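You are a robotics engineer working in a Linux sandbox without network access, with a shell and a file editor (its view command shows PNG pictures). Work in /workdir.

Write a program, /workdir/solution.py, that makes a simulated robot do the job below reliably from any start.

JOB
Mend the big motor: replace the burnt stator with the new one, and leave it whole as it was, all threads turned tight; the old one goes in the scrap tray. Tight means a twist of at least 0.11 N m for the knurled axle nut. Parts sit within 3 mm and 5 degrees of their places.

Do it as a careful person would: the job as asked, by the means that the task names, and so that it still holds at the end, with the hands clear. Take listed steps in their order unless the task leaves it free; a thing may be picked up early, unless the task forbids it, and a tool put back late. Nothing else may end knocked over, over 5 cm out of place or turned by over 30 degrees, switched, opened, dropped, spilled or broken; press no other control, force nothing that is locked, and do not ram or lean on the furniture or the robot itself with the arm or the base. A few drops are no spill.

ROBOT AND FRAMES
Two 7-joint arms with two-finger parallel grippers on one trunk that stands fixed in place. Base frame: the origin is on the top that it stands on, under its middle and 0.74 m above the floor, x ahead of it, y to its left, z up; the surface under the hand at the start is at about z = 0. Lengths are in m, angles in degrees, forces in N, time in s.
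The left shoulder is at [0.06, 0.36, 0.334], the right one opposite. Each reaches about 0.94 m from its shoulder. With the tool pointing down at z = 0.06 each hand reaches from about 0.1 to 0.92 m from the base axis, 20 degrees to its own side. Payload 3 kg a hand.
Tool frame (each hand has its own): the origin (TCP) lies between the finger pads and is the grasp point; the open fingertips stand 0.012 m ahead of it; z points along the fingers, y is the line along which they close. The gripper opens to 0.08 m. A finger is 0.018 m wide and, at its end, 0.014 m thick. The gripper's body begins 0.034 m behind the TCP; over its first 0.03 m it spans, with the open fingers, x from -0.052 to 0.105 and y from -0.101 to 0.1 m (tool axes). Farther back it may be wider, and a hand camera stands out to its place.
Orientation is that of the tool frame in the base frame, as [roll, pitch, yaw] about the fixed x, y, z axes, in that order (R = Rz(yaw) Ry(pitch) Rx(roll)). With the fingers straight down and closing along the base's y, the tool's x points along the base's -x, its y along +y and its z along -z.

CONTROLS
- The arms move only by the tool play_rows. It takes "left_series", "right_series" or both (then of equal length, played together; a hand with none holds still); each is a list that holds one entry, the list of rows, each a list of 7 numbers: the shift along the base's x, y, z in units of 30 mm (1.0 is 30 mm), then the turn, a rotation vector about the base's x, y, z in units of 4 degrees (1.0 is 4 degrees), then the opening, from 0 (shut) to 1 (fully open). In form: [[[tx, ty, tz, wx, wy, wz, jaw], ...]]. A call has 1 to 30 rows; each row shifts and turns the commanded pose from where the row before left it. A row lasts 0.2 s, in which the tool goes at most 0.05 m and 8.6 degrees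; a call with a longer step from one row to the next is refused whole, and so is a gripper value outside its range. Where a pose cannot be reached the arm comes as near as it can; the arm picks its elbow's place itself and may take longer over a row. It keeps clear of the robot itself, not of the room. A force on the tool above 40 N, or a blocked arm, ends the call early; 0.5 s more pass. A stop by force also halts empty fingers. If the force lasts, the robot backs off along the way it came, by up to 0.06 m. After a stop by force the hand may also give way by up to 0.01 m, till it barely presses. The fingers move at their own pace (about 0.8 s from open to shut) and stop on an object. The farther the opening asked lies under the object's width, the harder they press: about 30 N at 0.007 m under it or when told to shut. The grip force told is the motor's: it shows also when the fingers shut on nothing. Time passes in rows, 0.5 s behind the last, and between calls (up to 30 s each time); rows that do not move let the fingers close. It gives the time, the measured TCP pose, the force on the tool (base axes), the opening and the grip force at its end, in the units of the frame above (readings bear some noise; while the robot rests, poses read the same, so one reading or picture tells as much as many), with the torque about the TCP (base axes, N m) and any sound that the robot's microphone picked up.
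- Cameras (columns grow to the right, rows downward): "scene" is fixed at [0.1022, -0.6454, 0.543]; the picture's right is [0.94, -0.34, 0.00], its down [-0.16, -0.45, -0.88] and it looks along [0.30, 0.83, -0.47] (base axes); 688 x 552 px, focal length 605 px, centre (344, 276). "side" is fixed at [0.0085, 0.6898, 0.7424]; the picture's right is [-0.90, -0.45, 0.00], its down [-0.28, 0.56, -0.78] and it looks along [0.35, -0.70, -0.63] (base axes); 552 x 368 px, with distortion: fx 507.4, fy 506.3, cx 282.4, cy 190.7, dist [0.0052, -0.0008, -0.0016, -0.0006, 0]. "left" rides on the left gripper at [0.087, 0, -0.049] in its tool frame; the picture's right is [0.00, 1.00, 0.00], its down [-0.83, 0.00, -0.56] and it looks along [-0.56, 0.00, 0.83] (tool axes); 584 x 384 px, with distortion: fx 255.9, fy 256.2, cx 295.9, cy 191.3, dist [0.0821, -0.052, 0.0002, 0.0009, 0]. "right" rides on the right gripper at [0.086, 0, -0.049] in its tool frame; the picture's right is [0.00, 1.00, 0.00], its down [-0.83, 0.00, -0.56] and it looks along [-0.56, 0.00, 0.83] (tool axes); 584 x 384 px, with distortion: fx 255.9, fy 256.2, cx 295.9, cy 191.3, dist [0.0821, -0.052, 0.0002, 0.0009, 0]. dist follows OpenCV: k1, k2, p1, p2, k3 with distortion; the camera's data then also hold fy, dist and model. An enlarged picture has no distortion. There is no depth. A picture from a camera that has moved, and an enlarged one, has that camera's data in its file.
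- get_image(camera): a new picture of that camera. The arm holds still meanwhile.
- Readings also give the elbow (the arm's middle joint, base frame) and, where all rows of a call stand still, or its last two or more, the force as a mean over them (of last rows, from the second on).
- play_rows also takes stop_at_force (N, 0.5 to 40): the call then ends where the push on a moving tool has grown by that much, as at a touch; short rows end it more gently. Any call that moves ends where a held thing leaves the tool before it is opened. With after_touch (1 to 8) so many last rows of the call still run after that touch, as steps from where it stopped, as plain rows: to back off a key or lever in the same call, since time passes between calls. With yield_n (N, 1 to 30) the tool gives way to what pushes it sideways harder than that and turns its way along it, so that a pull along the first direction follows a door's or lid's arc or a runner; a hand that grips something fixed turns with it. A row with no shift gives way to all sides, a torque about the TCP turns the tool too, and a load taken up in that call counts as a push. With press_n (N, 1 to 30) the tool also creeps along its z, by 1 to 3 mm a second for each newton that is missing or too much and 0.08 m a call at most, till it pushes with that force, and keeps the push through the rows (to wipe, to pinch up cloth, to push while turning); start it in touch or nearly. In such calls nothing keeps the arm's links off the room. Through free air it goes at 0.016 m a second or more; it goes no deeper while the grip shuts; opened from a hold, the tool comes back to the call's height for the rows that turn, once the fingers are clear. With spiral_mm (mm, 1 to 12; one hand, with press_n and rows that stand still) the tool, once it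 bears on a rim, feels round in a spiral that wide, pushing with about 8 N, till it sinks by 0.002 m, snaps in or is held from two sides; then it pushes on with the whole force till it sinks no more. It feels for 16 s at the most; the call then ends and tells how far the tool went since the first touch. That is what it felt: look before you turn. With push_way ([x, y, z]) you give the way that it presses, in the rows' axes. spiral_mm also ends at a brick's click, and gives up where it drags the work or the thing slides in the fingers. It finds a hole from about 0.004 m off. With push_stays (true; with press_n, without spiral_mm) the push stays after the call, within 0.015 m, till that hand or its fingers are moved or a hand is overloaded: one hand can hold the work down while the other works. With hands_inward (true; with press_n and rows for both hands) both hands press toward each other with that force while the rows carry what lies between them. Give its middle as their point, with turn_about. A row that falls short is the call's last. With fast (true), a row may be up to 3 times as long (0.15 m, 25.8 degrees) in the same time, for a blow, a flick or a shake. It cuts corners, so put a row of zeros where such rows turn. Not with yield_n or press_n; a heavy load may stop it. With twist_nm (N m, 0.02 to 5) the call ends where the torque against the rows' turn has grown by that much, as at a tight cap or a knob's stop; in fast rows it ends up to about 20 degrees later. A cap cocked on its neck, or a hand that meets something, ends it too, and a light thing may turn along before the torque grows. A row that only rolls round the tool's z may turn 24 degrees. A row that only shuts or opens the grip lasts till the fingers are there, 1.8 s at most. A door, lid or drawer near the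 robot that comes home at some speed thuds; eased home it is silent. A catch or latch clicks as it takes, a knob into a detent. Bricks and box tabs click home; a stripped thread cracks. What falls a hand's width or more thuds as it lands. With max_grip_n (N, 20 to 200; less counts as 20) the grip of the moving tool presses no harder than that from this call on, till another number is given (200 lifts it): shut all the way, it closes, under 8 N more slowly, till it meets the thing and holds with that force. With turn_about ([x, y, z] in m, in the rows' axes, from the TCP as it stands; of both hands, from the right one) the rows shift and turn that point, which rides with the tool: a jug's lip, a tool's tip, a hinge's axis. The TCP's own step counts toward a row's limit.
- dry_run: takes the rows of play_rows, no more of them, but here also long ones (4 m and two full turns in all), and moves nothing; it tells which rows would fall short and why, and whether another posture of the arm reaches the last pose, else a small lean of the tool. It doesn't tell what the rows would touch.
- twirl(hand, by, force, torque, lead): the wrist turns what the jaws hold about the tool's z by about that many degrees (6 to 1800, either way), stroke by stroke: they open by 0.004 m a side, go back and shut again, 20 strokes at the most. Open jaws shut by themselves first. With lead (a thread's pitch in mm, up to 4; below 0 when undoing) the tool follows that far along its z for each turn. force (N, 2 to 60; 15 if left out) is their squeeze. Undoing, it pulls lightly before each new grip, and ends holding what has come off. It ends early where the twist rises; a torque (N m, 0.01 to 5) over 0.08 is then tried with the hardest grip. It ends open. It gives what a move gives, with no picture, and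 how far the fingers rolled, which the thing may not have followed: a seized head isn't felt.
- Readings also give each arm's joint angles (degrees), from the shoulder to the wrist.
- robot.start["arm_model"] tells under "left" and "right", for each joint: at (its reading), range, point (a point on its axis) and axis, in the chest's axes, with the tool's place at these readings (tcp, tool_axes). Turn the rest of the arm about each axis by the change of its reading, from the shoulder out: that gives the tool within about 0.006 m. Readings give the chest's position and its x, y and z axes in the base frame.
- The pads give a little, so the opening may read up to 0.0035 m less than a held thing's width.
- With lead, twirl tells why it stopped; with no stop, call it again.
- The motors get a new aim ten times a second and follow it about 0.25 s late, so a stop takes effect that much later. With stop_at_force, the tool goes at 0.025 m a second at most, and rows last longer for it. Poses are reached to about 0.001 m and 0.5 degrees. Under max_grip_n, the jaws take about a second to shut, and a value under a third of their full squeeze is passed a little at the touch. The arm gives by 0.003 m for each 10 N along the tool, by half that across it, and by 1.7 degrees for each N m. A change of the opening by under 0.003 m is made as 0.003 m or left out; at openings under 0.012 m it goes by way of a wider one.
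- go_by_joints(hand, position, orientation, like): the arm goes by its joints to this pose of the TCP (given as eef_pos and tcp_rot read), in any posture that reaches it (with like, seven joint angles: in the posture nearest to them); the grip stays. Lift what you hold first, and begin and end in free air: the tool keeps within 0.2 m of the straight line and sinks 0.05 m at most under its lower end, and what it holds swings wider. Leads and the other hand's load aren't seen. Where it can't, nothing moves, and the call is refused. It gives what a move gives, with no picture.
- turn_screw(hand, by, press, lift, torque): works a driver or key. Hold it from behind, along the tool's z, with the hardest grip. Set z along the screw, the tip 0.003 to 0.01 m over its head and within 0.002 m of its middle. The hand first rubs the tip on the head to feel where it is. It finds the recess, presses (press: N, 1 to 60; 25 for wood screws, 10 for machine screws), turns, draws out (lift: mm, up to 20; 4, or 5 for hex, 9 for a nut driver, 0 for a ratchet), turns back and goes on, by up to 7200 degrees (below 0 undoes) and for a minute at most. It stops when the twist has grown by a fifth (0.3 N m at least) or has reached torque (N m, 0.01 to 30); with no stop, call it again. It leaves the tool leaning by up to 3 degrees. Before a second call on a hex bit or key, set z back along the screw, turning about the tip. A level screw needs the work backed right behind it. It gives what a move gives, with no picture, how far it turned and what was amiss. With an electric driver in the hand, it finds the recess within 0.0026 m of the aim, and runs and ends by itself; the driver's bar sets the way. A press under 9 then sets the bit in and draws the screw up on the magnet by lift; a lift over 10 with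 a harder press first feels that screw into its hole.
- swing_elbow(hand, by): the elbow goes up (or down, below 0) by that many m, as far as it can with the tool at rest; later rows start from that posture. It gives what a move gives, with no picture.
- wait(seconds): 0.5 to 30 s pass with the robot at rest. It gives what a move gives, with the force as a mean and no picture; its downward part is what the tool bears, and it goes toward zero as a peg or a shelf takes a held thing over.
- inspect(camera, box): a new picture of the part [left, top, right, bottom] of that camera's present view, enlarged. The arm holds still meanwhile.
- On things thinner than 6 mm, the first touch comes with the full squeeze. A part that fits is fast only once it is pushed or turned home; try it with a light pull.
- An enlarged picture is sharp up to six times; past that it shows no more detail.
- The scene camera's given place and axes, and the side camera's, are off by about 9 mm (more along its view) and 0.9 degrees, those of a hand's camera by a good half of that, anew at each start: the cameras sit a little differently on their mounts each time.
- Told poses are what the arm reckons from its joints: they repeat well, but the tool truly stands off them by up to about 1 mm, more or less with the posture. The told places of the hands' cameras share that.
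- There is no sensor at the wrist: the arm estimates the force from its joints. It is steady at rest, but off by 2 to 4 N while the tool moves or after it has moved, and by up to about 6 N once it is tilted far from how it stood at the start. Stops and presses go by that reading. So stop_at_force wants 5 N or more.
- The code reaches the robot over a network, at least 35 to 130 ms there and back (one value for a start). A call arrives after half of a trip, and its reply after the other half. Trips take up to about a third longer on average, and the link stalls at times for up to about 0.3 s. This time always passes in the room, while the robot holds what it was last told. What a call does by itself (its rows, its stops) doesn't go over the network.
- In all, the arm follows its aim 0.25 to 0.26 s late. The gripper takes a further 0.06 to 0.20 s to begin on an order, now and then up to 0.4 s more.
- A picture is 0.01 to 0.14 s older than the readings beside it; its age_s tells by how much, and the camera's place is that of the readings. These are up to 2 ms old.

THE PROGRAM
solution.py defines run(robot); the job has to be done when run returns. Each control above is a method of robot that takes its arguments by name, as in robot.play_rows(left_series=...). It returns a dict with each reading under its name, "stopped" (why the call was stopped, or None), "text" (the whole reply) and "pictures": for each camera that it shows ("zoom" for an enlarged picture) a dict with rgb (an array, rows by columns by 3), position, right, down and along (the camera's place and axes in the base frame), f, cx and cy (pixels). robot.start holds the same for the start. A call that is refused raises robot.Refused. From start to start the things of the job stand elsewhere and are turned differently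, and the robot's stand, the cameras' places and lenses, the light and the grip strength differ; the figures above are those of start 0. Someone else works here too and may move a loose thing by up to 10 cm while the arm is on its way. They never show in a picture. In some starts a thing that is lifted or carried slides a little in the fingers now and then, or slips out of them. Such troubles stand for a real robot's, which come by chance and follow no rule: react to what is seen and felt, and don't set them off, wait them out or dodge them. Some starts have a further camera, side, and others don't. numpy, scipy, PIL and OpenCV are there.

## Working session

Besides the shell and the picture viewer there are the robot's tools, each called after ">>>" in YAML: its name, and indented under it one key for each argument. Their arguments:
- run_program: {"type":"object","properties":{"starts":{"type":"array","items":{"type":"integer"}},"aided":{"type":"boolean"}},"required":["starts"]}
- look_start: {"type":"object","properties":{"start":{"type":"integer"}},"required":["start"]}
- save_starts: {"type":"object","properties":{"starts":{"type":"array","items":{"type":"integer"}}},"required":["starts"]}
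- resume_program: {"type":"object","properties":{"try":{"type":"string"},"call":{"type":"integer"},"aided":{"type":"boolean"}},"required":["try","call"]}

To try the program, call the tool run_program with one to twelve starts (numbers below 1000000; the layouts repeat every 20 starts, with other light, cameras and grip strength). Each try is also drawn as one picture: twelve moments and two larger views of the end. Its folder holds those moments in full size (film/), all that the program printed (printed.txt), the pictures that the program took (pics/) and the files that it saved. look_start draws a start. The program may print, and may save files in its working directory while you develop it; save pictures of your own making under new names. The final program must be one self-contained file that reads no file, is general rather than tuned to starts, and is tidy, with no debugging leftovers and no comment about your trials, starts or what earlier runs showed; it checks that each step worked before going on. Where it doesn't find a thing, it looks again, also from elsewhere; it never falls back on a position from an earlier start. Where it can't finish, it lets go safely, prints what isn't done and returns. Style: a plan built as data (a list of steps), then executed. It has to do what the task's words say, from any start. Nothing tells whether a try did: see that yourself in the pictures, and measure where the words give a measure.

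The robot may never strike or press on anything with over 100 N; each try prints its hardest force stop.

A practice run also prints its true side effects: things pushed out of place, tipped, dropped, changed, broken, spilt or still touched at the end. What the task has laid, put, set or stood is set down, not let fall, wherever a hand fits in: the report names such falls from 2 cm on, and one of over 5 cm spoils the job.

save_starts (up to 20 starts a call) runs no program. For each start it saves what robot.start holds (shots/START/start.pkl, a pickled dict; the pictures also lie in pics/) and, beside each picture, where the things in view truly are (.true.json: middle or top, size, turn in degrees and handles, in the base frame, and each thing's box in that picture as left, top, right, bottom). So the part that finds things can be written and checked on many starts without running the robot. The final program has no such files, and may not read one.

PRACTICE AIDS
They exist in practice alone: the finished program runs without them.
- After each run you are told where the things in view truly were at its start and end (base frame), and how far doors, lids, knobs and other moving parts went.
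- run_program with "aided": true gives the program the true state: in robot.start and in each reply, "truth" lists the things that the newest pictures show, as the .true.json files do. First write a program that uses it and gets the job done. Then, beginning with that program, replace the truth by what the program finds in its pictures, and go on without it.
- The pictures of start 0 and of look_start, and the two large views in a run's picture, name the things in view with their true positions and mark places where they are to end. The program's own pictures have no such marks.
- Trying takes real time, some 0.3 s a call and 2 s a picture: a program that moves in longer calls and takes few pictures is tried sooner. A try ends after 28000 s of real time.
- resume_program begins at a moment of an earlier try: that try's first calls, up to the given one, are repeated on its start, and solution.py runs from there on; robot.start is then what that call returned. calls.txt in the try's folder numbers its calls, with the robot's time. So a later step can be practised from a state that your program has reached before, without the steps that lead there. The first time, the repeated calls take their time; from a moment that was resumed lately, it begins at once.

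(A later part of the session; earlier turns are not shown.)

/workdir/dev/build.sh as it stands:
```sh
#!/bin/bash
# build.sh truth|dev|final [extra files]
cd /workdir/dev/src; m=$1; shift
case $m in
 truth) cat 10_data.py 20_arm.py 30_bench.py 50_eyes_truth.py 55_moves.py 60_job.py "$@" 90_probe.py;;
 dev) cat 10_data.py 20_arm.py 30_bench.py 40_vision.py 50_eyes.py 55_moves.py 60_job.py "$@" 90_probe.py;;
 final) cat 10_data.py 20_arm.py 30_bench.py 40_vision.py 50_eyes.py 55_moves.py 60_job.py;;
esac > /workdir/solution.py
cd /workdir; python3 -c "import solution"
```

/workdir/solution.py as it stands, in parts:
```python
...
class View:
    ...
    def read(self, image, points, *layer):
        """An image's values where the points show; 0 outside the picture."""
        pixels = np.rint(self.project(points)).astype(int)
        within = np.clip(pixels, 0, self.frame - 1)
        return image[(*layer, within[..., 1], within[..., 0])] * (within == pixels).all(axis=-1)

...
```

View /tmp/m.png

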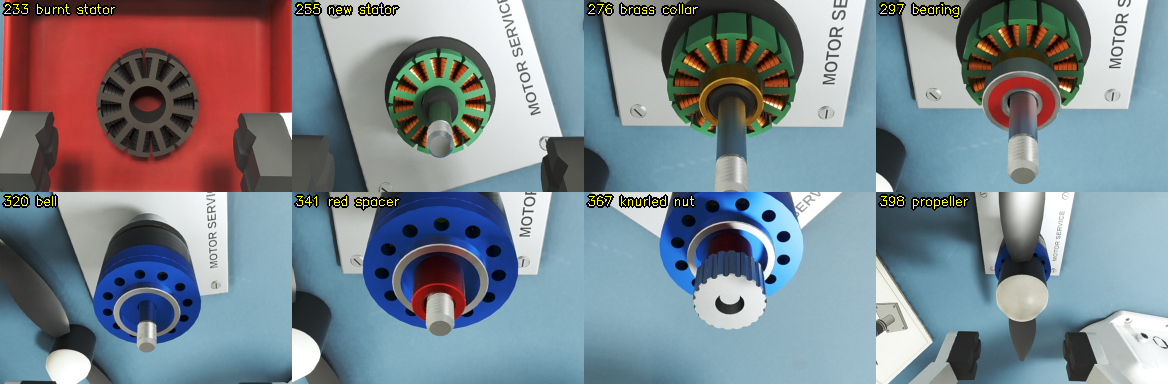

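```bash
cd /workdir/dev && ./build.sh final && wc /workdir/solution.py && python -c "import ast;ast.parse(open('/workdir/solution.py').read())" && cat /workdir/solution.py | head -330
```

```text
 1698 10139 86330 /workdir/solution.py
"""Replace the burnt stator of the big motor, with the right arm and its hand camera.

A hand pose is [x, y, z, yaw, lean]: yaw turns the downward hand about the vertical, and lean
tips it about the line along which the fingers close, camera side up. Units: m, degrees, N.
"""
import heapq
from collections import namedtuple
from dataclasses import dataclass, field, replace
from functools import cached_property
from itertools import chain, islice, product

import cv2
import numpy as np
from scipy import ndimage
from scipy.optimize import least_squares
from scipy.spatial import ConvexHull
from scipy.spatial.transform import Rotation


@dataclass(frozen=True)
class Part:
    name: str
    radius: float
    height: float
    seat: float             # height of its underside in the whole motor
    hold: float             # height of the grasp point over its underside
    lean: float = 0.0       # lean of the hand that keeps the palm off the axle
    period: int = 0         # turn after which it looks the same; 0 for a plain ring
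    two_sided: bool = True  # its two ends look alike

    @property
    def opening(self):
        return np.hypot(2 * self.radius, self.height) + 0.014

    def half_height(self, tip):
        return abs(heading(tip)) @ [self.height / 2, self.radius]

    def is_seated(self, place):
        return place.mounted and not place.tip and abs(place.centre[2] - self.height / 2 - self.seat) < 0.002


PROPELLER = Part("propeller", 0.019, 0.047, 0.085, 0.0215, period=180, two_sided=False)
NUT = Part("knurled nut", 0.011, 0.012, 0.099, 0.0135)
SPACER = Part("red spacer", 0.008, 0.014, 0.085, 0.0185)
BELL = Part("bell", 0.025, 0.040, 0.050, 0.034, period=30, two_sided=False)
BEARING = Part("bearing", 0.012, 0.008, 0.072, 0.0138)
COLLAR = Part("brass collar", 0.010, 0.008, 0.063, 0.014)
BURNT_STATOR = Part("burnt stator", 0.0205, 0.014, 0.049, 0.0208, lean=36, period=30)
NEW_STATOR = Part("new stator", 0.0205, 0.014, 0.049, 0.0208, lean=36, period=30)
OLD_MOTOR = (BURNT_STATOR, COLLAR, BEARING, BELL, SPACER, NUT, PROPELLER)
NEW_MOTOR = (NEW_STATOR, *OLD_MOTOR[1:])

PLAN = [
    ("move the left arm aside", "clear_left_arm"),
    ("look over the table", "survey"),
    ("measure the motor and calibrate the hand camera on it", "calibrate"),
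    ("find the scrap tray", "find_tray"),
    ("find the new stator", "find_spare", NEW_STATOR),
    ("pull off the propeller", "take_off", PROPELLER),
    ("unscrew the knurled nut", "take_off", NUT),
    ("take off the red spacer", "take_off", SPACER),
    ("take off the bell", "take_off", BELL),
    ("take off the bearing", "take_off", BEARING),
    ("take off the brass collar", "take_off", COLLAR),
    ("put the burnt stator in the scrap tray", "scrap", BURNT_STATOR),
    ("fit the new stator", "put_on", NEW_STATOR),
    ("fit the brass collar", "put_on", COLLAR),
    ("fit the bearing", "put_on", BEARING),
    ("fit the bell", "put_on", BELL),
    ("fit the red spacer", "put_on", SPACER),
    ("screw on the knurled nut and turn it tight", "put_on", NUT),
    ("push on the propeller", "put_on", PROPELLER),
    ("see that the burnt stator lies in the tray", "check_scrap", BURNT_STATOR),
    ("take the hand clear", "withdraw"),
]

AXLE_TOP, FLANGE_RADIUS = 0.111, 0.026
PLATE_HALF, PLATE_TOP = (0.055, 0.060), 0.008
PLATE_SCREW = np.array([0.046, 0.051, PLATE_TOP])   # one in each corner; its head looks like the nut's hole
TRAY_HALF, TRAY_FLOOR, TRAY_RIM = (0.055, 0.050), 0.004, 0.028
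LEAFLET_HALF, LEAFLET_TOP, LEAFLET_SLOPE = (0.097, 0.210), 0.265, 1.83
BLADE_REACH = 0.127
THREAD_PITCH = 1.25       # mm
THREAD_START = 0.106      # underside of the nut when it rests on its thread
TIGHT = 0.11              # N m

SHOULDER = np.array([0.06, -0.36, 0.334])
LEFT_SHOULDER = np.array([0.06, 0.36])
CAMERA = np.array([0.087, 0, -0.049])   # in the tool frame
SIGHT = np.array([-0.309, 0, 0.951])    # its line of sight through the middle of what the fingers leave free
FAR, MIDWAY, NEAR = 0.42, 0.28, 0.16    # distances to look from
TABLE_VIEWS = [(0.42, -0.15), (0.24, -0.1), (0.36, 0.05), (0.38, 0.22), (0.25, 0.33), (0.22, 0.14)]
WORK_RADIUS = 0.45        # the job's things lie this near to the motor
MOTOR_VIEWS = [(0.26, 90, 0), (0.15, 0, 0), (0.15, 90, 0),      # z, yaw, lean
               (0.15, 180, 0), (0.19, 180, 30), (0.19, 90, 30)]
OPEN_SPACE = (0.30, -0.05, 0.22)
HIGH = 0.33               # the hand passes over everything at this height
LEANS = (-20, -10, 0, 20, 36, 47)   # beyond these the camera or the palm would meet the table
FULL_GAP = 0.08
RELEASE = 0.009           # the fingers open by this much to let go
TRIES = 8


class Setback(Exception):
    """Something went otherwise than planned; the step may be tried again."""


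class Slip(Setback):
    """The held part has left the fingers."""


class Unfinished(Exception):
    """The job cannot go on."""


class OutOfReach(Unfinished):
    """The hand has no room round a part."""


def turn(axis, degrees):
    cos, sin = heading(degrees)
    rows = {"y": [[cos, 0, sin], [0, 1, 0], [-sin, 0, cos]], "z": [[cos, -sin, 0], [sin, cos, 0], [0, 0, 1]]}
    return np.array(rows[axis])


def tool_axes(yaw, lean):
    return turn("z", yaw) @ turn("y", 180 + lean)


def heading(degrees):
    return np.array([np.cos(np.radians(degrees)), np.sin(np.radians(degrees))])


def bearing_of(vector):
    return np.degrees(np.arctan2(vector[1], vector[0]))


def wrap(degrees, period=360):
    return (degrees + period / 2) % period - period / 2


def snapped(yaws, target, period):
    """The yaws, each turned to the nearest one that equals target give or take whole periods."""
    yaws = np.atleast_1d(yaws)
    return np.unique(np.round(yaws + wrap(target - yaws, period), 2)) if period else yaws


def at_height(pose, z):
    return np.array([pose[0], pose[1], z, *pose[3:]])


@dataclass(frozen=True)
class Place:
    """Where a part is: its middle, its turn, and what it rests on."""
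    centre: np.ndarray
    yaw: float = 0.0
    tip: float = 0.0        # 90: on its side with its top toward yaw; 180: upside down
    mounted: bool = False   # on the axle
    score: float = 1.0      # how well it matched the picture

    @property
    def axes(self):
        return turn("z", self.yaw) @ turn("y", self.tip)

    @property
    def flipped(self):
        return replace(self, yaw=self.yaw + 180, tip=180 - self.tip)


@dataclass(frozen=True)
class Grip:
    """How a part sits between the fingers: its middle and its axes in the tool frame."""
    offset: np.ndarray
    axes: np.ndarray

    @classmethod
    def on(cls, place, pose):
        hand = tool_axes(*pose[3:])
        return cls((place.centre - pose[:3]) @ hand * [1, 0, 1], hand.T @ place.axes)

    def tip(self, lean):
        """How far from upright the part is at this lean of the hand."""
        return np.degrees(np.arccos(np.clip(tool_axes(0, lean)[2] @ self.axes[:, 2], -1, 1)))

    @property
    def lean(self):
        """The lean of the hand at which the part is most nearly upright."""
        if abs(self.axes[1, 2]) > 0.7:
            return 20.0
        upright = bearing_of([-self.axes[2, 2], self.axes[0, 2]])
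        return float(np.clip(wrap(upright - 13) + 13, LEANS[0], LEANS[-1]))

    @property
    def spin(self):
        """The part's yaw less the hand's."""
        return bearing_of(tool_axes(0, self.lean) @ self.axes[:, 1]) - 90

    def hand_pose(self, centre, yaw):
        return np.array([*(centre - tool_axes(yaw, self.lean) @ self.offset), yaw, self.lean])


def fingertip_depth(lean):
    """How far the fingers reach below the grasp point."""
    return abs(heading(lean)) @ [0.012, 0.009]


class Arm:
    """The right arm: straight moves, moves that feel for a touch, and the fingers."""

    def __init__(self, robot):
        self.robot = robot
        self.state = robot.start
        self.jaw = 1.0
        self.held_gap = None    # the opening while a part is carried
        self.aim_point, self.aim_axes = self.point, self.axes

    @property
    def point(self):
        return np.array(self.state["right_eef_pos"])

    @property
    def axes(self):
        return Rotation.from_euler("xyz", self.state["right_tcp_rot"], degrees=True).as_matrix()

    @property
    def gap(self):
        return self.state["right_finger_gap"]

    @property
    def pose(self):
        """The pose that the arm is aiming at."""
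        axes = self.aim_axes
        yaw = bearing_of([axes[1, 1], -axes[0, 1]])
        by_joints = bearing_of(self.point - SHOULDER) - self.state["right_joint angles"][6]
        lean = bearing_of([-axes[2, 2], axes[2, 0]])
        return np.array([*self.aim_point, by_joints + wrap(yaw - by_joints), lean])

    @property
    def wound_up(self):
        """Whether the upper arm has rolled over since the start, which closes many ways to it."""
        return abs(self.state["right_joint angles"][2] - self.robot.start["right_joint angles"][2]) > 110

    def call(self, control, **arguments):
        reply = getattr(self.robot, control)(**arguments)
        if "right_eef_pos" in reply:
            self.state = reply
        if self.held_gap and ("left the tool" in (reply["stopped"] or "") or self.gap < 0.6 * self.held_gap):
            self.held_gap = None
            self.take_aim()
            raise Slip("it slipped out of the fingers")
        return reply

    def take_aim(self, share=1.0):
        """Draw the aim that rows start from toward the measured pose."""
        swing = Rotation.from_matrix(self.axes @ self.aim_axes.T).as_rotvec()
        self.aim_axes = Rotation.from_rotvec(share * swing).as_matrix() @ self.aim_axes
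        self.aim_point = self.aim_point + share * (self.point - self.aim_point)

    def rows_to(self, poses):
        rows, point, axes = [], self.aim_point, self.aim_axes
        for pose in poses:
            next_axes = tool_axes(*pose[3:])
            swing = Rotation.from_matrix(next_axes @ axes.T).as_rotvec(degrees=True)
            rows.append([float(v) for v in (*(pose[:3] - point) / 0.03, *swing / 4, self.jaw)])
            point, axes = pose[:3], next_axes
        return rows

    def play(self, poses, **options):
        """Go through the poses; tell why the arm stopped, if it did."""
        for first in range(0, len(poses), 30):
            batch = poses[first:first + 30]
            reply = self.call("play_rows", right_series=[self.rows_to(batch)], **options)
            self.aim_point, self.aim_axes = batch[-1][:3], tool_axes(*batch[-1][3:])
            if reply["stopped"]:
                return reply["stopped"]
        return None

    def move(self, goal, step=0.035):
        """Go straight through free air, starting and ending gently."""
        for _ in range(2):
            span = goal - self.pose
            if np.abs(span / [0.0004, 0.0004, 0.001, 0.5, 0.5]).max() < 1:
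                return
            count = int(np.ceil(max(np.linalg.norm(span[:3]) / step, np.linalg.norm(span[3:]) / 7.5))) + 2
            rise = np.arange(1, count + 1)
            pace = np.minimum(3, np.minimum(rise, rise[::-1]))
            stopped = self.play(self.pose + np.outer(np.cumsum(pace) / pace.sum(), span))
            if not stopped and np.linalg.norm(self.point - goal[:3]) < 0.003:
                return self.take_aim(0.25)
            self.take_aim()
            if stopped:
                raise Setback(f"the arm was {stopped}")
        raise Setback("the arm fell short")

    def feel(self, z, force=6, pace=0.004):
        """Go straight up or down to z; tell whether a touch ended the move."""
        start = self.pose
        gently = z + np.clip(start[2] - z, 0, 0.006)
        heights = [*np.linspace(start[2], gently, int(abs(gently - start[2]) / pace) + 2)[1:],
                   *np.linspace(gently, z, int((gently - z) / 0.0015) + 1)[1:]]
        if not self.play([at_height(start, height) for height in heights], stop_at_force=force):
            return False
        self.aim_point = np.array([*start[:2], self.point[2]])
        return True

    def unwind(self):
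        """Rise as far as the arm goes, then go by the joints into the open, in a posture like the first."""
        self.feel(max(self.point[2], HIGH), force=15)
        self.call("go_by_joints", hand="right", position=[*OPEN_SPACE[:2], HIGH], orientation=[180, 0, 225],
                  like=list(self.robot.start["right_joint angles"]))
        self.take_aim()

    def stand(self, count, **options):
        return self.call("play_rows", right_series=[[[0.0] * 6 + [self.jaw]] * count], **options)

    def press(self, force, rows=5, **options):
        reply = self.stand(rows, press_n=force, push_way=[0, 0, -1], **options)
        self.take_aim()
        return reply

    def twirl(self, by, **options):
        self.held_gap = None
        reply = self.call("twirl", hand="right", by=by, force=30, lead=float(np.sign(by)) * THREAD_PITCH, **options)
        self.take_aim()
        self.jaw = 0.0 if "still held" in (reply["stopped"] or "") else self.gap / FULL_GAP
        return reply

    def set_gap(self, gap):
        self.held_gap = None
        jaw = float(min(1.0, gap / FULL_GAP))
```

>>> run_program:
  starts: [200,201,202,203,204,205,206,207,208,209,210,211]

```text
start 200: the program ran to its end; ended at 856 s after 433 calls; force stops 0; side effects: none; picture: runs/052_start200/film.png
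truly, at the start (base frame, m): new stator middle [0.271, 0.042, 0.007], turned 165.0 degrees; motor bell middle [0.291, 0.178, 0.07], turned -90.0 degrees; large black propeller middle [0.291, 0.177, 0.108], turned -90.0 degrees; lift scrap top [0.259, -0.157, 0.004], turned -65.0 degrees; motor leaflet middle [0.582, 0.191, 0.133], turned -82.0 degrees
truly, at the end (base frame, m): new stator middle [0.291, 0.177, 0.056], turned -180.0 degrees; motor bell middle [0.291, 0.178, 0.07], turned -90.0 degrees; large black propeller middle [0.291, 0.178, 0.108], turned -90.0 degrees; burnt stator middle [0.259, -0.157, 0.011], turned -86.0 degrees; lift scrap top [0.259, -0.157, 0.004], turned -65.0 degrees; scrap tray middle [0.259, -0.157, 0.014], turned -65.0 degrees; main board middle [0.326, -0.393, 0.019], turned -2.0 degrees; motor leaflet middle [0.582, 0.191, 0.133], turned -82.0 degrees
step 1: move the left arm aside
step 2: look over the table
step 3: measure the motor and calibrate the hand camera on it
step 4: find the scrap tray
step 5: find the new stator
  looking for the new stator
step 6: pull off the propeller
step 7: unscrew the knurled nut
step 8: take off the red spacer
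step 9: take off the bell
step 10: take off the bearing
step 11: take off the brass collar
step 12: put the burnt stator in the scrap tray
step 13: fit the new stator
step 14: fit the brass collar
step 15: fit the bearing
step 16: fit the bell
step 17: fit the red spacer
step 18: screw on the knurled nut and turn it tight
  the nut bears a twist of 0.18 N m
step 19: push on the propeller
step 20: see that the burnt stator lies in the tray
step 21: take the hand clear
done: the motor is whole again with the new stator, and the burnt one is in the tray

start 201: the program ran to its end; ended at 825 s after 426 calls; force stops 0; side effects: none; picture: runs/052_start201/film.png
truly, at the start (base frame, m): new stator middle [0.31, -0.095, 0.007], turned 17.0 degrees; motor bell middle [0.291, 0.078, 0.07], turned -90.0 degrees; large black propeller middle [0.291, 0.077, 0.108], turned -90.0 degrees; lift scrap top [0.173, -0.12, 0.004], turned -106.0 degrees; motor leaflet middle [0.59, -0.021, 0.133], turned -95.0 degrees
truly, at the end (base frame, m): new stator middle [0.291, 0.078, 0.056], turned 30.0 degrees; motor bell middle [0.291, 0.077, 0.07], turned -91.0 degrees; large black propeller middle [0.291, 0.077, 0.108], turned -90.0 degrees; burnt stator middle [0.173, -0.121, 0.011], turned -105.0 degrees; lift scrap top [0.173, -0.12, 0.004], turned -106.0 degrees; scrap tray middle [0.173, -0.12, 0.014], turned -106.0 degrees; motor leaflet middle [0.59, -0.021, 0.133], turned -95.0 degrees
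step 1: move the left arm aside
step 2: look over the table
step 3: measure the motor and calibrate the hand camera on it
step 4: find the scrap tray
step 5: find the new stator
  looking for the new stator
step 6: pull off the propeller
step 7: unscrew the knurled nut
step 8: take off the red spacer
step 9: take off the bell
step 10: take off the bearing
step 11: take off the brass collar
step 12: put the burnt stator in the scrap tray
step 13: fit the new stator
step 14: fit the brass collar
step 15: fit the bearing
step 16: fit the bell
step 17: fit the red spacer
step 18: screw on the knurled nut and turn it tight
  the nut bears a twist of 0.18 N m
step 19: push on the propeller
step 20: see that the burnt stator lies in the tray
step 21: take the hand clear
done: the motor is whole again with the new stator, and the burnt one is in the tray

start 202: the program ran to its end; ended at 931 s after 470 calls; force stops 0; side effects: none; picture: runs/052_start202/film.png
truly, at the start (base frame, m): new stator middle [0.273, 0.089, 0.007], turned -86.0 degrees; motor bell middle [0.291, 0.228, 0.07], turned -90.0 degrees; large black propeller middle [0.291, 0.228, 0.108], turned -90.0 degrees; lift scrap top [0.368, 0.02, 0.004], turned -90.0 degrees; motor leaflet middle [0.491, 0.321, 0.133], turned -99.0 degrees; scrap tray middle [0.368, 0.02, 0.014], turned -90.0 degrees
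truly, at the end (base frame, m): new stator middle [0.291, 0.227, 0.056], turned 120.0 degrees; motor bell middle [0.291, 0.227, 0.07], turned -89.0 degrees; large black propeller middle [0.291, 0.227, 0.108], turned -90.0 degrees; burnt stator middle [0.37, 0.02, 0.011], turned 70.0 degrees; lift scrap top [0.368, 0.02, 0.004], turned -90.0 degrees; scrap tray middle [0.368, 0.02, 0.014], turned -90.0 degrees; motor leaflet middle [0.491, 0.321, 0.133], turned -99.0 degrees
step 1: move the left arm aside
step 2: look over the table
step 3: measure the motor and calibrate the hand camera on it
step 4: find the scrap tray
step 5: find the new stator
  looking for the new stator
step 6: pull off the propeller
step 7: unscrew the knurled nut
step 8: take off the red spacer
step 9: take off the bell
step 10: take off the bearing
step 11: take off the brass collar
step 12: put the burnt stator in the scrap tray
step 13: fit the new stator
step 14: fit the brass collar
step 15: fit the bearing
step 16: fit the bell
step 17: fit the red spacer
step 18: screw on the knurled nut and turn it tight
  the nut bears a twist of 0.18 N m
step 19: push on the propeller
step 20: see that the burnt stator lies in the tray
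step 21: take the hand clear
done: the motor is whole again with the new stator, and the burnt one is in the tray

start 203: the program ran to its end; ended at 865 s after 424 calls; force stops 0; side effects: none; picture: runs/052_start203/film.png
truly, at the start (base frame, m): new stator middle [0.183, -0.047, 0.007], turned -156.0 degrees; motor bell middle [0.241, 0.128, 0.07], turned -90.0 degrees; large black propeller middle [0.241, 0.127, 0.108], turned -90.0 degrees; lift scrap top [0.17, -0.157, 0.004], turned -78.0 degrees; motor leaflet middle [0.539, 0.212, 0.133], turned -96.0 degrees
truly, at the end (base frame, m): new stator middle [0.241, 0.127, 0.056], turned -180.0 degrees; motor bell middle [0.241, 0.127, 0.07], turned -90.0 degrees; large black propeller middle [0.241, 0.127, 0.108], turned -90.0 degrees; burnt stator middle [0.169, -0.156, 0.011], turned -148.0 degrees; lift scrap top [0.17, -0.157, 0.004], turned -78.0 degrees; scrap tray middle [0.17, -0.157, 0.014], turned -78.0 degrees; main board middle [0.276, -0.443, 0.019], turned -2.0 degrees
step 1: move the left arm aside
step 2: look over the table
step 3: measure the motor and calibrate the hand camera on it
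step 4: find the scrap tray
step 5: find the new stator
  looking for the new stator
step 6: pull off the propeller
step 7: unscrew the knurled nut
step 8: take off the red spacer
step 9: take off the bell
step 10: take off the bearing
step 11: take off the brass collar
step 12: put the burnt stator in the scrap tray
step 13: fit the new stator
step 14: fit the brass collar
step 15: fit the bearing
step 16: fit the bell
step 17: fit the red spacer
step 18: screw on the knurled nut and turn it tight
  the nut bears a twist of 0.18 N m
step 19: push on the propeller
step 20: see that the burnt stator lies in the tray
step 21: take the hand clear
done: the motor is whole again with the new stator, and the burnt one is in the tray

start 204: the program ran to its end; ended at 943 s after 492 calls; force stops 0; side effects: none; picture: runs/052_start204/film.png
truly, at the start (base frame, m): new stator middle [0.374, 0.044, 0.007], turned 27.0 degrees; motor bell middle [0.291, 0.178, 0.07], turned -90.0 degrees; large black propeller middle [0.291, 0.178, 0.108], turned -90.0 degrees; lift scrap top [0.19, 0.036, 0.004], turned 67.0 degrees; motor leaflet middle [0.574, 0.272, 0.133], turned -97.0 degrees
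truly, at the end (base frame, m): new stator middle [0.291, 0.178, 0.056], turned 60.0 degrees; motor bell middle [0.292, 0.177, 0.07], turned -151.0 degrees; large black propeller middle [0.292, 0.177, 0.108], turned -90.0 degrees; burnt stator middle [0.191, 0.036, 0.011], turned -115.0 degrees; lift scrap top [0.19, 0.036, 0.004], turned 67.0 degrees; scrap tray middle [0.19, 0.036, 0.014], turned 67.0 degrees; motor leaflet middle [0.574, 0.272, 0.133], turned -97.0 degrees
step 1: move the left arm aside
step 2: look over the table
step 3: measure the motor and calibrate the hand camera on it
step 4: find the scrap tray
step 5: find the new stator
  looking for the new stator
step 6: pull off the propeller
  propeller: it slipped out of the fingers
  looking for the propeller
step 7: unscrew the knurled nut
step 8: take off the red spacer
step 9: take off the bell
step 10: take off the bearing
step 11: take off the brass collar
  brass collar: it slipped out of the fingers
  looking for the brass collar
step 12: put the burnt stator in the scrap tray
step 13: fit the new stator
step 14: fit the brass collar
step 15: fit the bearing
  bearing: the fingers shut to 0.0000 m
  looking for the bearing
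step 16: fit the bell
step 17: fit the red spacer
step 18: screw on the knurled nut and turn it tight
  the nut bears a twist of 0.18 N m
step 19: push on the propeller
step 20: see that the burnt stator lies in the tray
step 21: take the hand clear
done: the motor is whole again with the new stator, and the burnt one is in the tray

start 205: the program ran to its end; ended at 872 s after 437 calls; force stops 0; side effects: none; picture: runs/052_start205/film.png
truly, at the start (base frame, m): new stator middle [0.27, 0.046, 0.007], turned -170.0 degrees; motor bell middle [0.291, 0.178, 0.07], turned -90.0 degrees; large black propeller middle [0.291, 0.178, 0.108], turned -90.0 degrees; lift scrap top [0.254, -0.089, 0.004], turned -124.0 degrees; motor leaflet middle [0.494, 0.169, 0.133], turned -95.0 degrees
truly, at the end (base frame, m): new stator middle [0.291, 0.178, 0.056], turned 150.0 degrees; motor bell middle [0.291, 0.178, 0.07], turned -92.0 degrees; large black propeller middle [0.291, 0.178, 0.108], turned -90.0 degrees; burnt stator middle [0.255, -0.089, 0.011], turned -53.0 degrees; lift scrap top [0.254, -0.089, 0.004], turned -124.0 degrees; scrap tray middle [0.254, -0.089, 0.014], turned -124.0 degrees; motor leaflet middle [0.494, 0.169, 0.133], turned -95.0 degrees; main board middle [0.326, -0.392, 0.019], turned -2.0 degrees
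step 1: move the left arm aside
step 2: look over the table
step 3: measure the motor and calibrate the hand camera on it
step 4: find the scrap tray
step 5: find the new stator
  looking for the new stator
step 6: pull off the propeller
step 7: unscrew the knurled nut
step 8: take off the red spacer
step 9: take off the bell
step 10: take off the bearing
step 11: take off the brass collar
step 12: put the burnt stator in the scrap tray
step 13: fit the new stator
step 14: fit the brass collar
step 15: fit the bearing
step 16: fit the bell
step 17: fit the red spacer
step 18: screw on the knurled nut and turn it tight
  the nut bears a twist of 0.18 N m
step 19: push on the propeller
step 20: see that the burnt stator lies in the tray
step 21: take the hand clear
done: the motor is whole again with the new stator, and the burnt one is in the tray

start 206: the program ran to its end; ended at 1307 s after 1711 calls; force stops 0; side effects: none; picture: runs/052_start206/film.png
truly, at the start (base frame, m): new stator middle [0.098, -0.04, 0.007], turned -47.0 degrees; motor bell middle [0.191, 0.178, 0.07], turned -90.0 degrees; large black propeller middle [0.191, 0.178, 0.108], turned -90.0 degrees; lift scrap top [0.225, -0.014, 0.004], turned -84.0 degrees; motor leaflet middle [0.432, 0.133, 0.133], turned -81.0 degrees; scrap tray middle [0.225, -0.014, 0.014], turned -84.0 degrees
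truly, at the end (base frame, m): new stator middle [0.191, 0.177, 0.056], turned -30.0 degrees; motor bell middle [0.191, 0.177, 0.07], turned 180.0 degrees; red spacer middle [0.191, 0.177, 0.092], turned -81.0 degrees; knurled axle nut middle [0.083, -0.114, 0.006], turned -98.0 degrees; large black propeller middle [0.315, -0.172, 0.024], turned -160.0 degrees; burnt stator middle [0.226, -0.016, 0.011], turned -119.0 degrees; lift scrap top [0.225, -0.014, 0.004], turned -84.0 degrees; scrap tray middle [0.225, -0.014, 0.014], turned -84.0 degrees; main board middle [0.226, -0.392, 0.019], turned -2.0 degrees; blue stick gimbal middle [0.146, -0.497, 0.025], turned -95.0 degrees; motor leaflet middle [0.432, 0.133, 0.133], turned -81.0 degrees
step 1: move the left arm aside
step 2: look over the table
step 3: measure the motor and calibrate the hand camera on it
step 4: find the scrap tray
step 5: find the new stator
  looking for the new stator
step 6: pull off the propeller
step 7: unscrew the knurled nut
  knurled nut: it slipped out of the fingers
  looking for the knurled nut
step 8: take off the red spacer
step 9: take off the bell
step 10: take off the bearing
step 11: take off the brass collar
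step 12: put the burnt stator in the scrap tray
step 13: fit the new stator
step 14: fit the brass collar
step 15: fit the bearing
step 16: fit the bell
step 17: fit the red spacer
step 18: screw on the knurled nut and turn it tight
  knurled nut: it slipped out of the fingers
  looking for the knurled nut
stopped: Unfinished('the knurled nut could not be brought to its place')
not done: screw on the knurled nut and turn it tight; push on the propeller; see that the burnt stator lies in the tray; take the hand clear

start 207: the program ran to its end; ended at 879 s after 459 calls; force stops 0; side effects: none; picture: runs/052_start207/film.png
truly, at the start (base frame, m): new stator middle [0.246, 0.199, 0.007], turned -68.0 degrees; motor bell middle [0.291, 0.078, 0.07], turned -90.0 degrees; large black propeller middle [0.291, 0.077, 0.108], turned -90.0 degrees; lift scrap top [0.291, -0.17, 0.004], turned 78.0 degrees; motor leaflet middle [0.561, 0.057, 0.133], turned -110.0 degrees; scrap tray middle [0.291, -0.17, 0.014], turned 78.0 degrees
truly, at the end (base frame, m): new stator middle [0.291, 0.078, 0.056], turned 0.0 degrees; motor bell middle [0.292, 0.077, 0.07], turned -92.0 degrees; large black propeller middle [0.292, 0.077, 0.108], turned -90.0 degrees; burnt stator middle [0.292, -0.17, 0.011], turned 168.0 degrees; lift scrap top [0.291, -0.17, 0.004], turned 78.0 degrees; scrap tray middle [0.291, -0.17, 0.014], turned 78.0 degrees; motor leaflet middle [0.561, 0.057, 0.133], turned -110.0 degrees; main board middle [0.326, -0.493, 0.019], turned -2.0 degrees
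step 1: move the left arm aside
step 2: look over the table
step 3: measure the motor and calibrate the hand camera on it
step 4: find the scrap tray
step 5: find the new stator
  looking for the new stator
step 6: pull off the propeller
step 7: unscrew the knurled nut
step 8: take off the red spacer
step 9: take off the bell
step 10: take off the bearing
step 11: take off the brass collar
step 12: put the burnt stator in the scrap tray
step 13: fit the new stator
step 14: fit the brass collar
step 15: fit the bearing
  bearing: it slipped out of the fingers
  looking for the bearing
step 16: fit the bell
step 17: fit the red spacer
step 18: screw on the knurled nut and turn it tight
  the nut bears a twist of 0.18 N m
step 19: push on the propeller
step 20: see that the burnt stator lies in the tray
step 21: take the hand clear
done: the motor is whole again with the new stator, and the burnt one is in the tray

start 208: the program ran to its end; ended at 845 s after 429 calls; force stops 0; side effects: none; picture: runs/052_start208/film.png
truly, at the start (base frame, m): new stator middle [0.214, 0.053, 0.007], turned 58.0 degrees; motor bell middle [0.241, 0.228, 0.07], turned -90.0 degrees; large black propeller middle [0.241, 0.228, 0.108], turned -90.0 degrees; lift scrap top [0.188, -0.075, 0.004], turned -75.0 degrees; motor leaflet middle [0.506, 0.091, 0.133], turned -107.0 degrees
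truly, at the end (base frame, m): new stator middle [0.241, 0.227, 0.056], turned -60.0 degrees; motor bell middle [0.241, 0.228, 0.07], turned -31.0 degrees; large black propeller middle [0.241, 0.228, 0.108], turned -90.0 degrees; burnt stator middle [0.188, -0.074, 0.011], turned -85.0 degrees; lift scrap top [0.188, -0.075, 0.004], turned -75.0 degrees; scrap tray middle [0.188, -0.075, 0.014], turned -75.0 degrees; motor leaflet middle [0.506, 0.091, 0.133], turned -107.0 degrees; main board middle [0.276, -0.342, 0.019], turned -2.0 degrees
step 1: move the left arm aside
step 2: look over the table
step 3: measure the motor and calibrate the hand camera on it
step 4: find the scrap tray
step 5: find the new stator
  looking for the new stator
step 6: pull off the propeller
step 7: unscrew the knurled nut
step 8: take off the red spacer
step 9: take off the bell
step 10: take off the bearing
step 11: take off the brass collar
step 12: put the burnt stator in the scrap tray
step 13: fit the new stator
step 14: fit the brass collar
step 15: fit the bearing
step 16: fit the bell
step 17: fit the red spacer
step 18: screw on the knurled nut and turn it tight
  the nut bears a twist of 0.18 N m
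step 19: push on the propeller
step 20: see that the burnt stator lies in the tray
step 21: take the hand clear
done: the motor is whole again with the new stator, and the burnt one is in the tray

start 209: the program ran to its end; ended at 842 s after 424 calls; force stops 0; side effects: none; picture: runs/052_start209/film.png
truly, at the start (base frame, m): new stator middle [0.133, 0.058, 0.007], turned 41.0 degrees; motor bell middle [0.241, 0.128, 0.07], turned -90.0 degrees; large black propeller middle [0.241, 0.128, 0.108], turned -90.0 degrees; lift scrap top [0.294, -0.111, 0.004], turned 75.0 degrees; motor leaflet middle [0.543, 0.171, 0.133], turned -85.0 degrees; scrap tray middle [0.294, -0.111, 0.014], turned 75.0 degrees
truly, at the end (base frame, m): new stator middle [0.241, 0.127, 0.056], turned 90.0 degrees; motor bell middle [0.241, 0.127, 0.07], turned -90.0 degrees; large black propeller middle [0.241, 0.127, 0.108], turned -90.0 degrees; burnt stator middle [0.295, -0.111, 0.011], turned -175.0 degrees; lift scrap top [0.294, -0.111, 0.004], turned 75.0 degrees; scrap tray middle [0.294, -0.111, 0.014], turned 75.0 degrees; motor leaflet middle [0.543, 0.171, 0.133], turned -85.0 degrees
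step 1: move the left arm aside
step 2: look over the table
step 3: measure the motor and calibrate the hand camera on it
step 4: find the scrap tray
step 5: find the new stator
  looking for the new stator
step 6: pull off the propeller
step 7: unscrew the knurled nut
step 8: take off the red spacer
step 9: take off the bell
step 10: take off the bearing
step 11: take off the brass collar
step 12: put the burnt stator in the scrap tray
step 13: fit the new stator
step 14: fit the brass collar
step 15: fit the bearing
step 16: fit the bell
step 17: fit the red spacer
step 18: screw on the knurled nut and turn it tight
  the nut bears a twist of 0.18 N m
step 19: push on the propeller
step 20: see that the burnt stator lies in the tray
step 21: take the hand clear
done: the motor is whole again with the new stator, and the burnt one is in the tray

start 210: the program ran to its end; ended at 900 s after 451 calls; force stops 0; side effects: none; picture: runs/052_start210/film.png
truly, at the start (base frame, m): new stator middle [0.197, 0.014, 0.007], turned 17.0 degrees; motor bell middle [0.241, 0.128, 0.07], turned -90.0 degrees; large black propeller middle [0.241, 0.127, 0.108], turned -90.0 degrees; lift scrap top [0.339, -0.14, 0.004], turned -79.0 degrees; motor leaflet middle [0.52, 0.211, 0.133], turned -81.0 degrees
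truly, at the end (base frame, m): new stator middle [0.241, 0.128, 0.056], turned -30.0 degrees; motor bell middle [0.241, 0.127, 0.07], turned -90.0 degrees; large black propeller middle [0.241, 0.127, 0.108], turned -90.0 degrees; burnt stator middle [0.339, -0.14, 0.011], turned -148.0 degrees; lift scrap top [0.339, -0.14, 0.004], turned -79.0 degrees; scrap tray middle [0.339, -0.14, 0.014], turned -79.0 degrees; motor leaflet middle [0.52, 0.211, 0.133], turned -81.0 degrees; main board middle [0.276, -0.443, 0.019], turned -2.0 degrees
step 1: move the left arm aside
step 2: look over the table
step 3: measure the motor and calibrate the hand camera on it
step 4: find the scrap tray
step 5: find the new stator
  looking for the new stator
step 6: pull off the propeller
step 7: unscrew the knurled nut
step 8: take off the red spacer
step 9: take off the bell
step 10: take off the bearing
step 11: take off the brass collar
step 12: put the burnt stator in the scrap tray
step 13: fit the new stator
  new stator: the fingers shut to 0.0000 m
  looking for the new stator
step 14: fit the brass collar
step 15: fit the bearing
step 16: fit the bell
step 17: fit the red spacer
step 18: screw on the knurled nut and turn it tight
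  the nut bears a twist of 0.18 N m
step 19: push on the propeller
step 20: see that the burnt stator lies in the tray
step 21: take the hand clear
done: the motor is whole again with the new stator, and the burnt one is in the tray

start 211: the program ran to its end; ended at 834 s after 428 calls; force stops 0; side effects: none; picture: runs/052_start211/film.png
truly, at the start (base frame, m): new stator middle [0.112, -0.069, 0.007], turned 47.0 degrees; motor bell middle [0.241, 0.128, 0.07], turned -90.0 degrees; large black propeller middle [0.241, 0.127, 0.108], turned -90.0 degrees; lift scrap top [0.222, -0.124, 0.004], turned -87.0 degrees; motor leaflet middle [0.493, 0.248, 0.133], turned -104.0 degrees
truly, at the end (base frame, m): new stator middle [0.241, 0.128, 0.056], turned 90.0 degrees; motor bell middle [0.241, 0.127, 0.07], turned -92.0 degrees; large black propeller middle [0.241, 0.127, 0.108], turned -90.0 degrees; burnt stator middle [0.222, -0.124, 0.011], turned -157.0 degrees; lift scrap top [0.222, -0.124, 0.004], turned -87.0 degrees; scrap tray middle [0.222, -0.124, 0.014], turned -87.0 degrees; motor leaflet middle [0.493, 0.248, 0.133], turned -104.0 degrees; main board middle [0.276, -0.443, 0.019], turned -2.0 degrees
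step 1: move the left arm aside
step 2: look over the table
step 3: measure the motor and calibrate the hand camera on it
step 4: find the scrap tray
step 5: find the new stator
  looking for the new stator
step 6: pull off the propeller
step 7: unscrew the knurled nut
step 8: take off the red spacer
step 9: take off the bell
step 10: take off the bearing
step 11: take off the brass collar
step 12: put the burnt stator in the scrap tray
step 13: fit the new stator
step 14: fit the brass collar
step 15: fit the bearing
step 16: fit the bell
step 17: fit the red spacer
step 18: screw on the knurled nut and turn it tight
  the nut bears a twist of 0.18 N m
step 19: push on the propeller
step 20: see that the burnt stator lies in the tray
step 21: take the hand clear
done: the motor is whole again with the new stator, and the burnt one is in the tray
```

View /workdir/runs/052_start206/film.png

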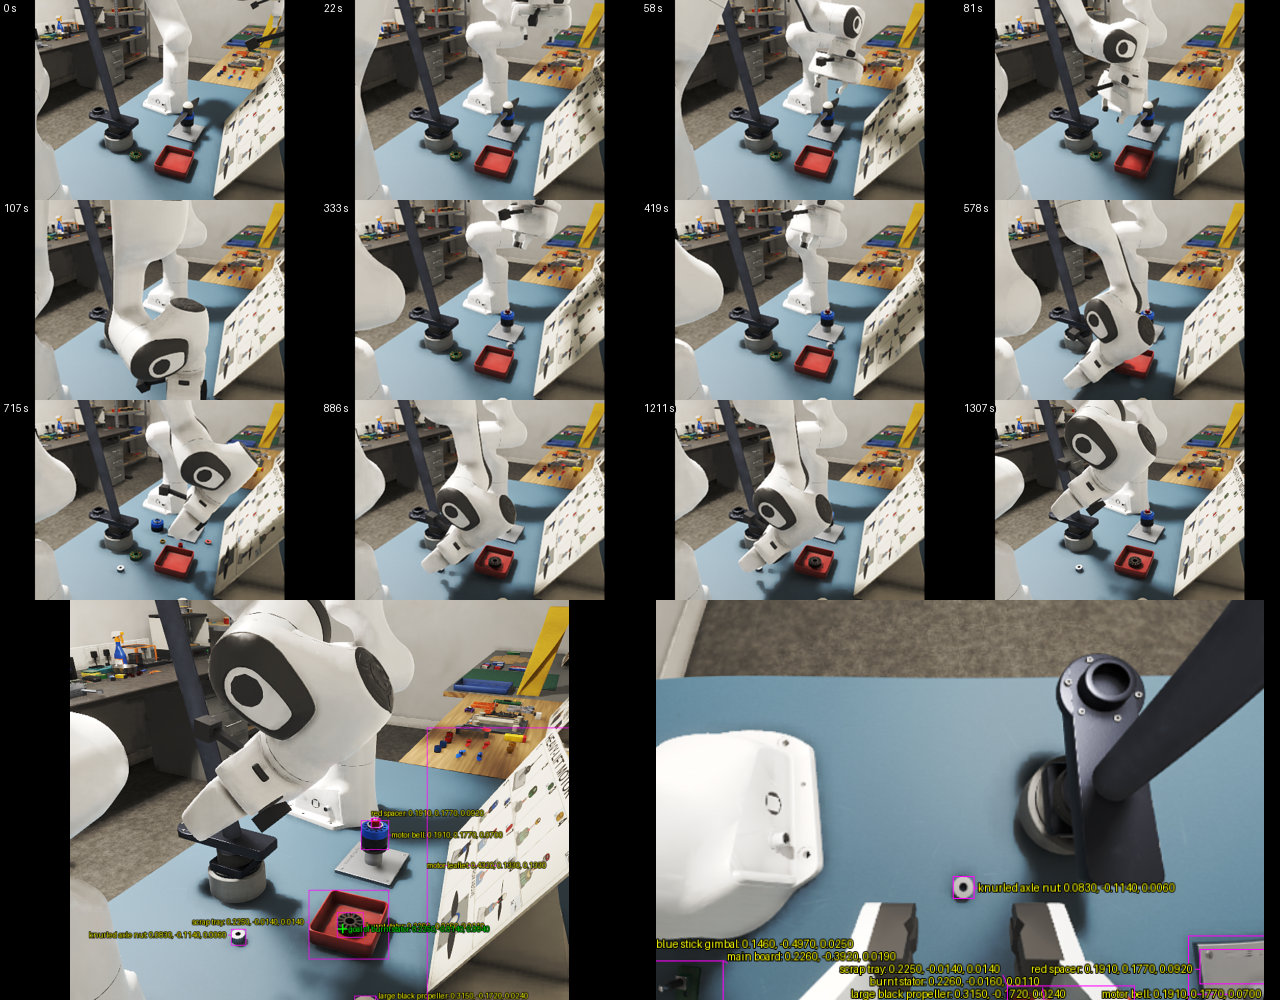

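```bash
cd /workdir; wc -l runs/052_start206/calls.txt; grep -v dry_run runs/052_start206/calls.txt | tail -150 | cut -c1-170; ls runs/052_start206/pics | tail -60
```

```text
1711 runs/052_start206/calls.txt
1045 1038.0 s inspect
1046 1040.1 s inspect
1047 1040.2 s inspect
1048 1041.0 s inspect
1049 1041.8 s inspect
1050 1042.1 s inspect
1053 1044.5 s play_rows
1054 1046.7 s play_rows
1055 1046.8 s inspect
1103 1054.2 s play_rows
1104 1055.3 s play_rows
1105 1055.4 s inspect
1106 1057.1 s play_rows
1107 1058.5 s play_rows
1108 1060.3 s play_rows
1109 1061.7 s play_rows
1110 1063.0 s play_rows
1113 1065.9 s play_rows
1114 1067.0 s play_rows
1115 1069.9 s play_rows
1116 1071.6 s play_rows
1117 1073.2 s play_rows
1118 1073.3 s inspect
1171 1080.3 s play_rows
1172 1081.5 s play_rows
1173 1081.6 s inspect
1174 1083.1 s play_rows
1175 1084.5 s play_rows
1176 1086.3 s play_rows
1177 1087.9 s play_rows
1178 1089.2 s play_rows
1181 1092.1 s play_rows
1182 1093.3 s play_rows
1183 1096.1 s play_rows
1184 1097.5 s play_rows
1185 1099.1 s play_rows
1186 1099.2 s inspect
1234 1105.5 s play_rows
1235 1106.8 s play_rows
1236 1106.8 s inspect
1237 1108.3 s play_rows
1238 1109.7 s play_rows
1239 1111.5 s play_rows
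1240 1112.9 s play_rows
1241 1114.2 s play_rows
1244 1117.1 s play_rows
1245 1118.3 s play_rows
1246 1121.2 s play_rows
1247 1122.5 s play_rows
1248 1124.1 s play_rows
1249 1124.2 s inspect
1297 1130.6 s play_rows
1298 1131.8 s play_rows
1299 1131.8 s inspect
1300 1133.3 s play_rows
1301 1134.7 s play_rows
1302 1136.5 s play_rows
1303 1137.9 s play_rows
1304 1139.3 s play_rows
1307 1142.1 s play_rows
1308 1143.3 s play_rows
1309 1146.2 s play_rows
1310 1147.6 s play_rows
1311 1149.2 s play_rows
1312 1149.3 s inspect
1360 1155.9 s play_rows
1361 1157.2 s play_rows
1362 1157.2 s inspect
1363 1158.7 s play_rows
1364 1160.1 s play_rows
1365 1161.9 s play_rows
1366 1163.3 s play_rows
1367 1164.7 s play_rows
1370 1167.6 s play_rows
1371 1168.8 s play_rows
1372 1171.6 s play_rows
1373 1173.0 s play_rows
1374 1174.6 s play_rows
1375 1174.7 s inspect
1428 1181.9 s play_rows
1429 1183.0 s play_rows
1430 1183.1 s inspect
1431 1184.7 s play_rows
1432 1186.1 s play_rows
1433 1187.9 s play_rows
1434 1189.5 s play_rows
1435 1190.9 s play_rows
1438 1193.8 s play_rows
1439 1195.0 s play_rows
1440 1197.9 s play_rows
1441 1199.3 s play_rows
1442 1200.8 s play_rows
1443 1201.0 s inspect
1496 1208.0 s play_rows
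1497 1209.3 s play_rows
1498 1209.4 s inspect
1499 1210.9 s play_rows
1500 1212.2 s play_rows
1501 1214.0 s play_rows
1502 1215.6 s play_rows
1503 1217.0 s play_rows
1506 1219.9 s play_rows
1507 1221.1 s play_rows
1508 1223.9 s play_rows
1509 1225.3 s play_rows
1510 1226.9 s play_rows
1511 1227.0 s inspect
1564 1233.7 s play_rows
1565 1235.1 s play_rows
1566 1235.2 s inspect
1567 1236.7 s play_rows
1568 1238.1 s play_rows
1569 1239.8 s play_rows
1570 1241.4 s play_rows
1571 1242.8 s play_rows
1574 1245.9 s play_rows
1575 1247.1 s play_rows
1576 1250.0 s play_rows
1577 1251.4 s play_rows
1578 1253.0 s play_rows
1579 1253.1 s inspect
1632 1260.1 s play_rows
1633 1261.3 s play_rows
1634 1261.3 s inspect
1635 1262.8 s play_rows
1636 1264.2 s play_rows
1637 1266.0 s play_rows
1638 1267.6 s play_rows
1639 1269.0 s play_rows
1642 1272.2 s play_rows
1643 1273.4 s play_rows
1644 1276.2 s play_rows
1645 1277.6 s play_rows
1646 1279.2 s play_rows
1647 1279.3 s inspect
1695 1285.7 s play_rows
1696 1286.9 s play_rows
1697 1287.0 s inspect
1698 1288.6 s play_rows
1699 1290.0 s play_rows
1700 1291.8 s play_rows
1701 1293.4 s play_rows
1702 1294.8 s play_rows
1705 1297.7 s play_rows
1706 1298.9 s play_rows
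1707 1301.8 s play_rows
1708 1303.2 s play_rows
1709 1304.8 s play_rows
1710 1304.9 s inspect
1711 1307.0 s play_rows
479_zoom.json
479_zoom.png
483_zoom.json
483_zoom.png
489_zoom.json
489_zoom.png
495_zoom.json
495_zoom.png
500_zoom.json
500_zoom.png
505_zoom.json
505_zoom.png
511_zoom.json
511_zoom.png
517_zoom.json
517_zoom.png
522_zoom.json
522_zoom.png
527_zoom.json
527_zoom.png
532_zoom.json
532_zoom.png
538_zoom.json
538_zoom.png
544_zoom.json
544_zoom.png
551_zoom.json
551_zoom.png
577_zoom.json
577_zoom.png
583_zoom.json
583_zoom.png
588_zoom.json
588_zoom.png
594_zoom.json
594_zoom.png
599_zoom.json
599_zoom.png
605_zoom.json
605_zoom.png
610_zoom.json
610_zoom.png
615_zoom.json
615_zoom.png
741_zoom.json
741_zoom.png
754_zoom.json
754_zoom.png
809_zoom.json
809_zoom.png
822_zoom.json
822_zoom.png
873_zoom.json
873_zoom.png
885_zoom.json
885_zoom.png
940_zoom.json
940_zoom.png
954_zoom.json
954_zoom.png
```

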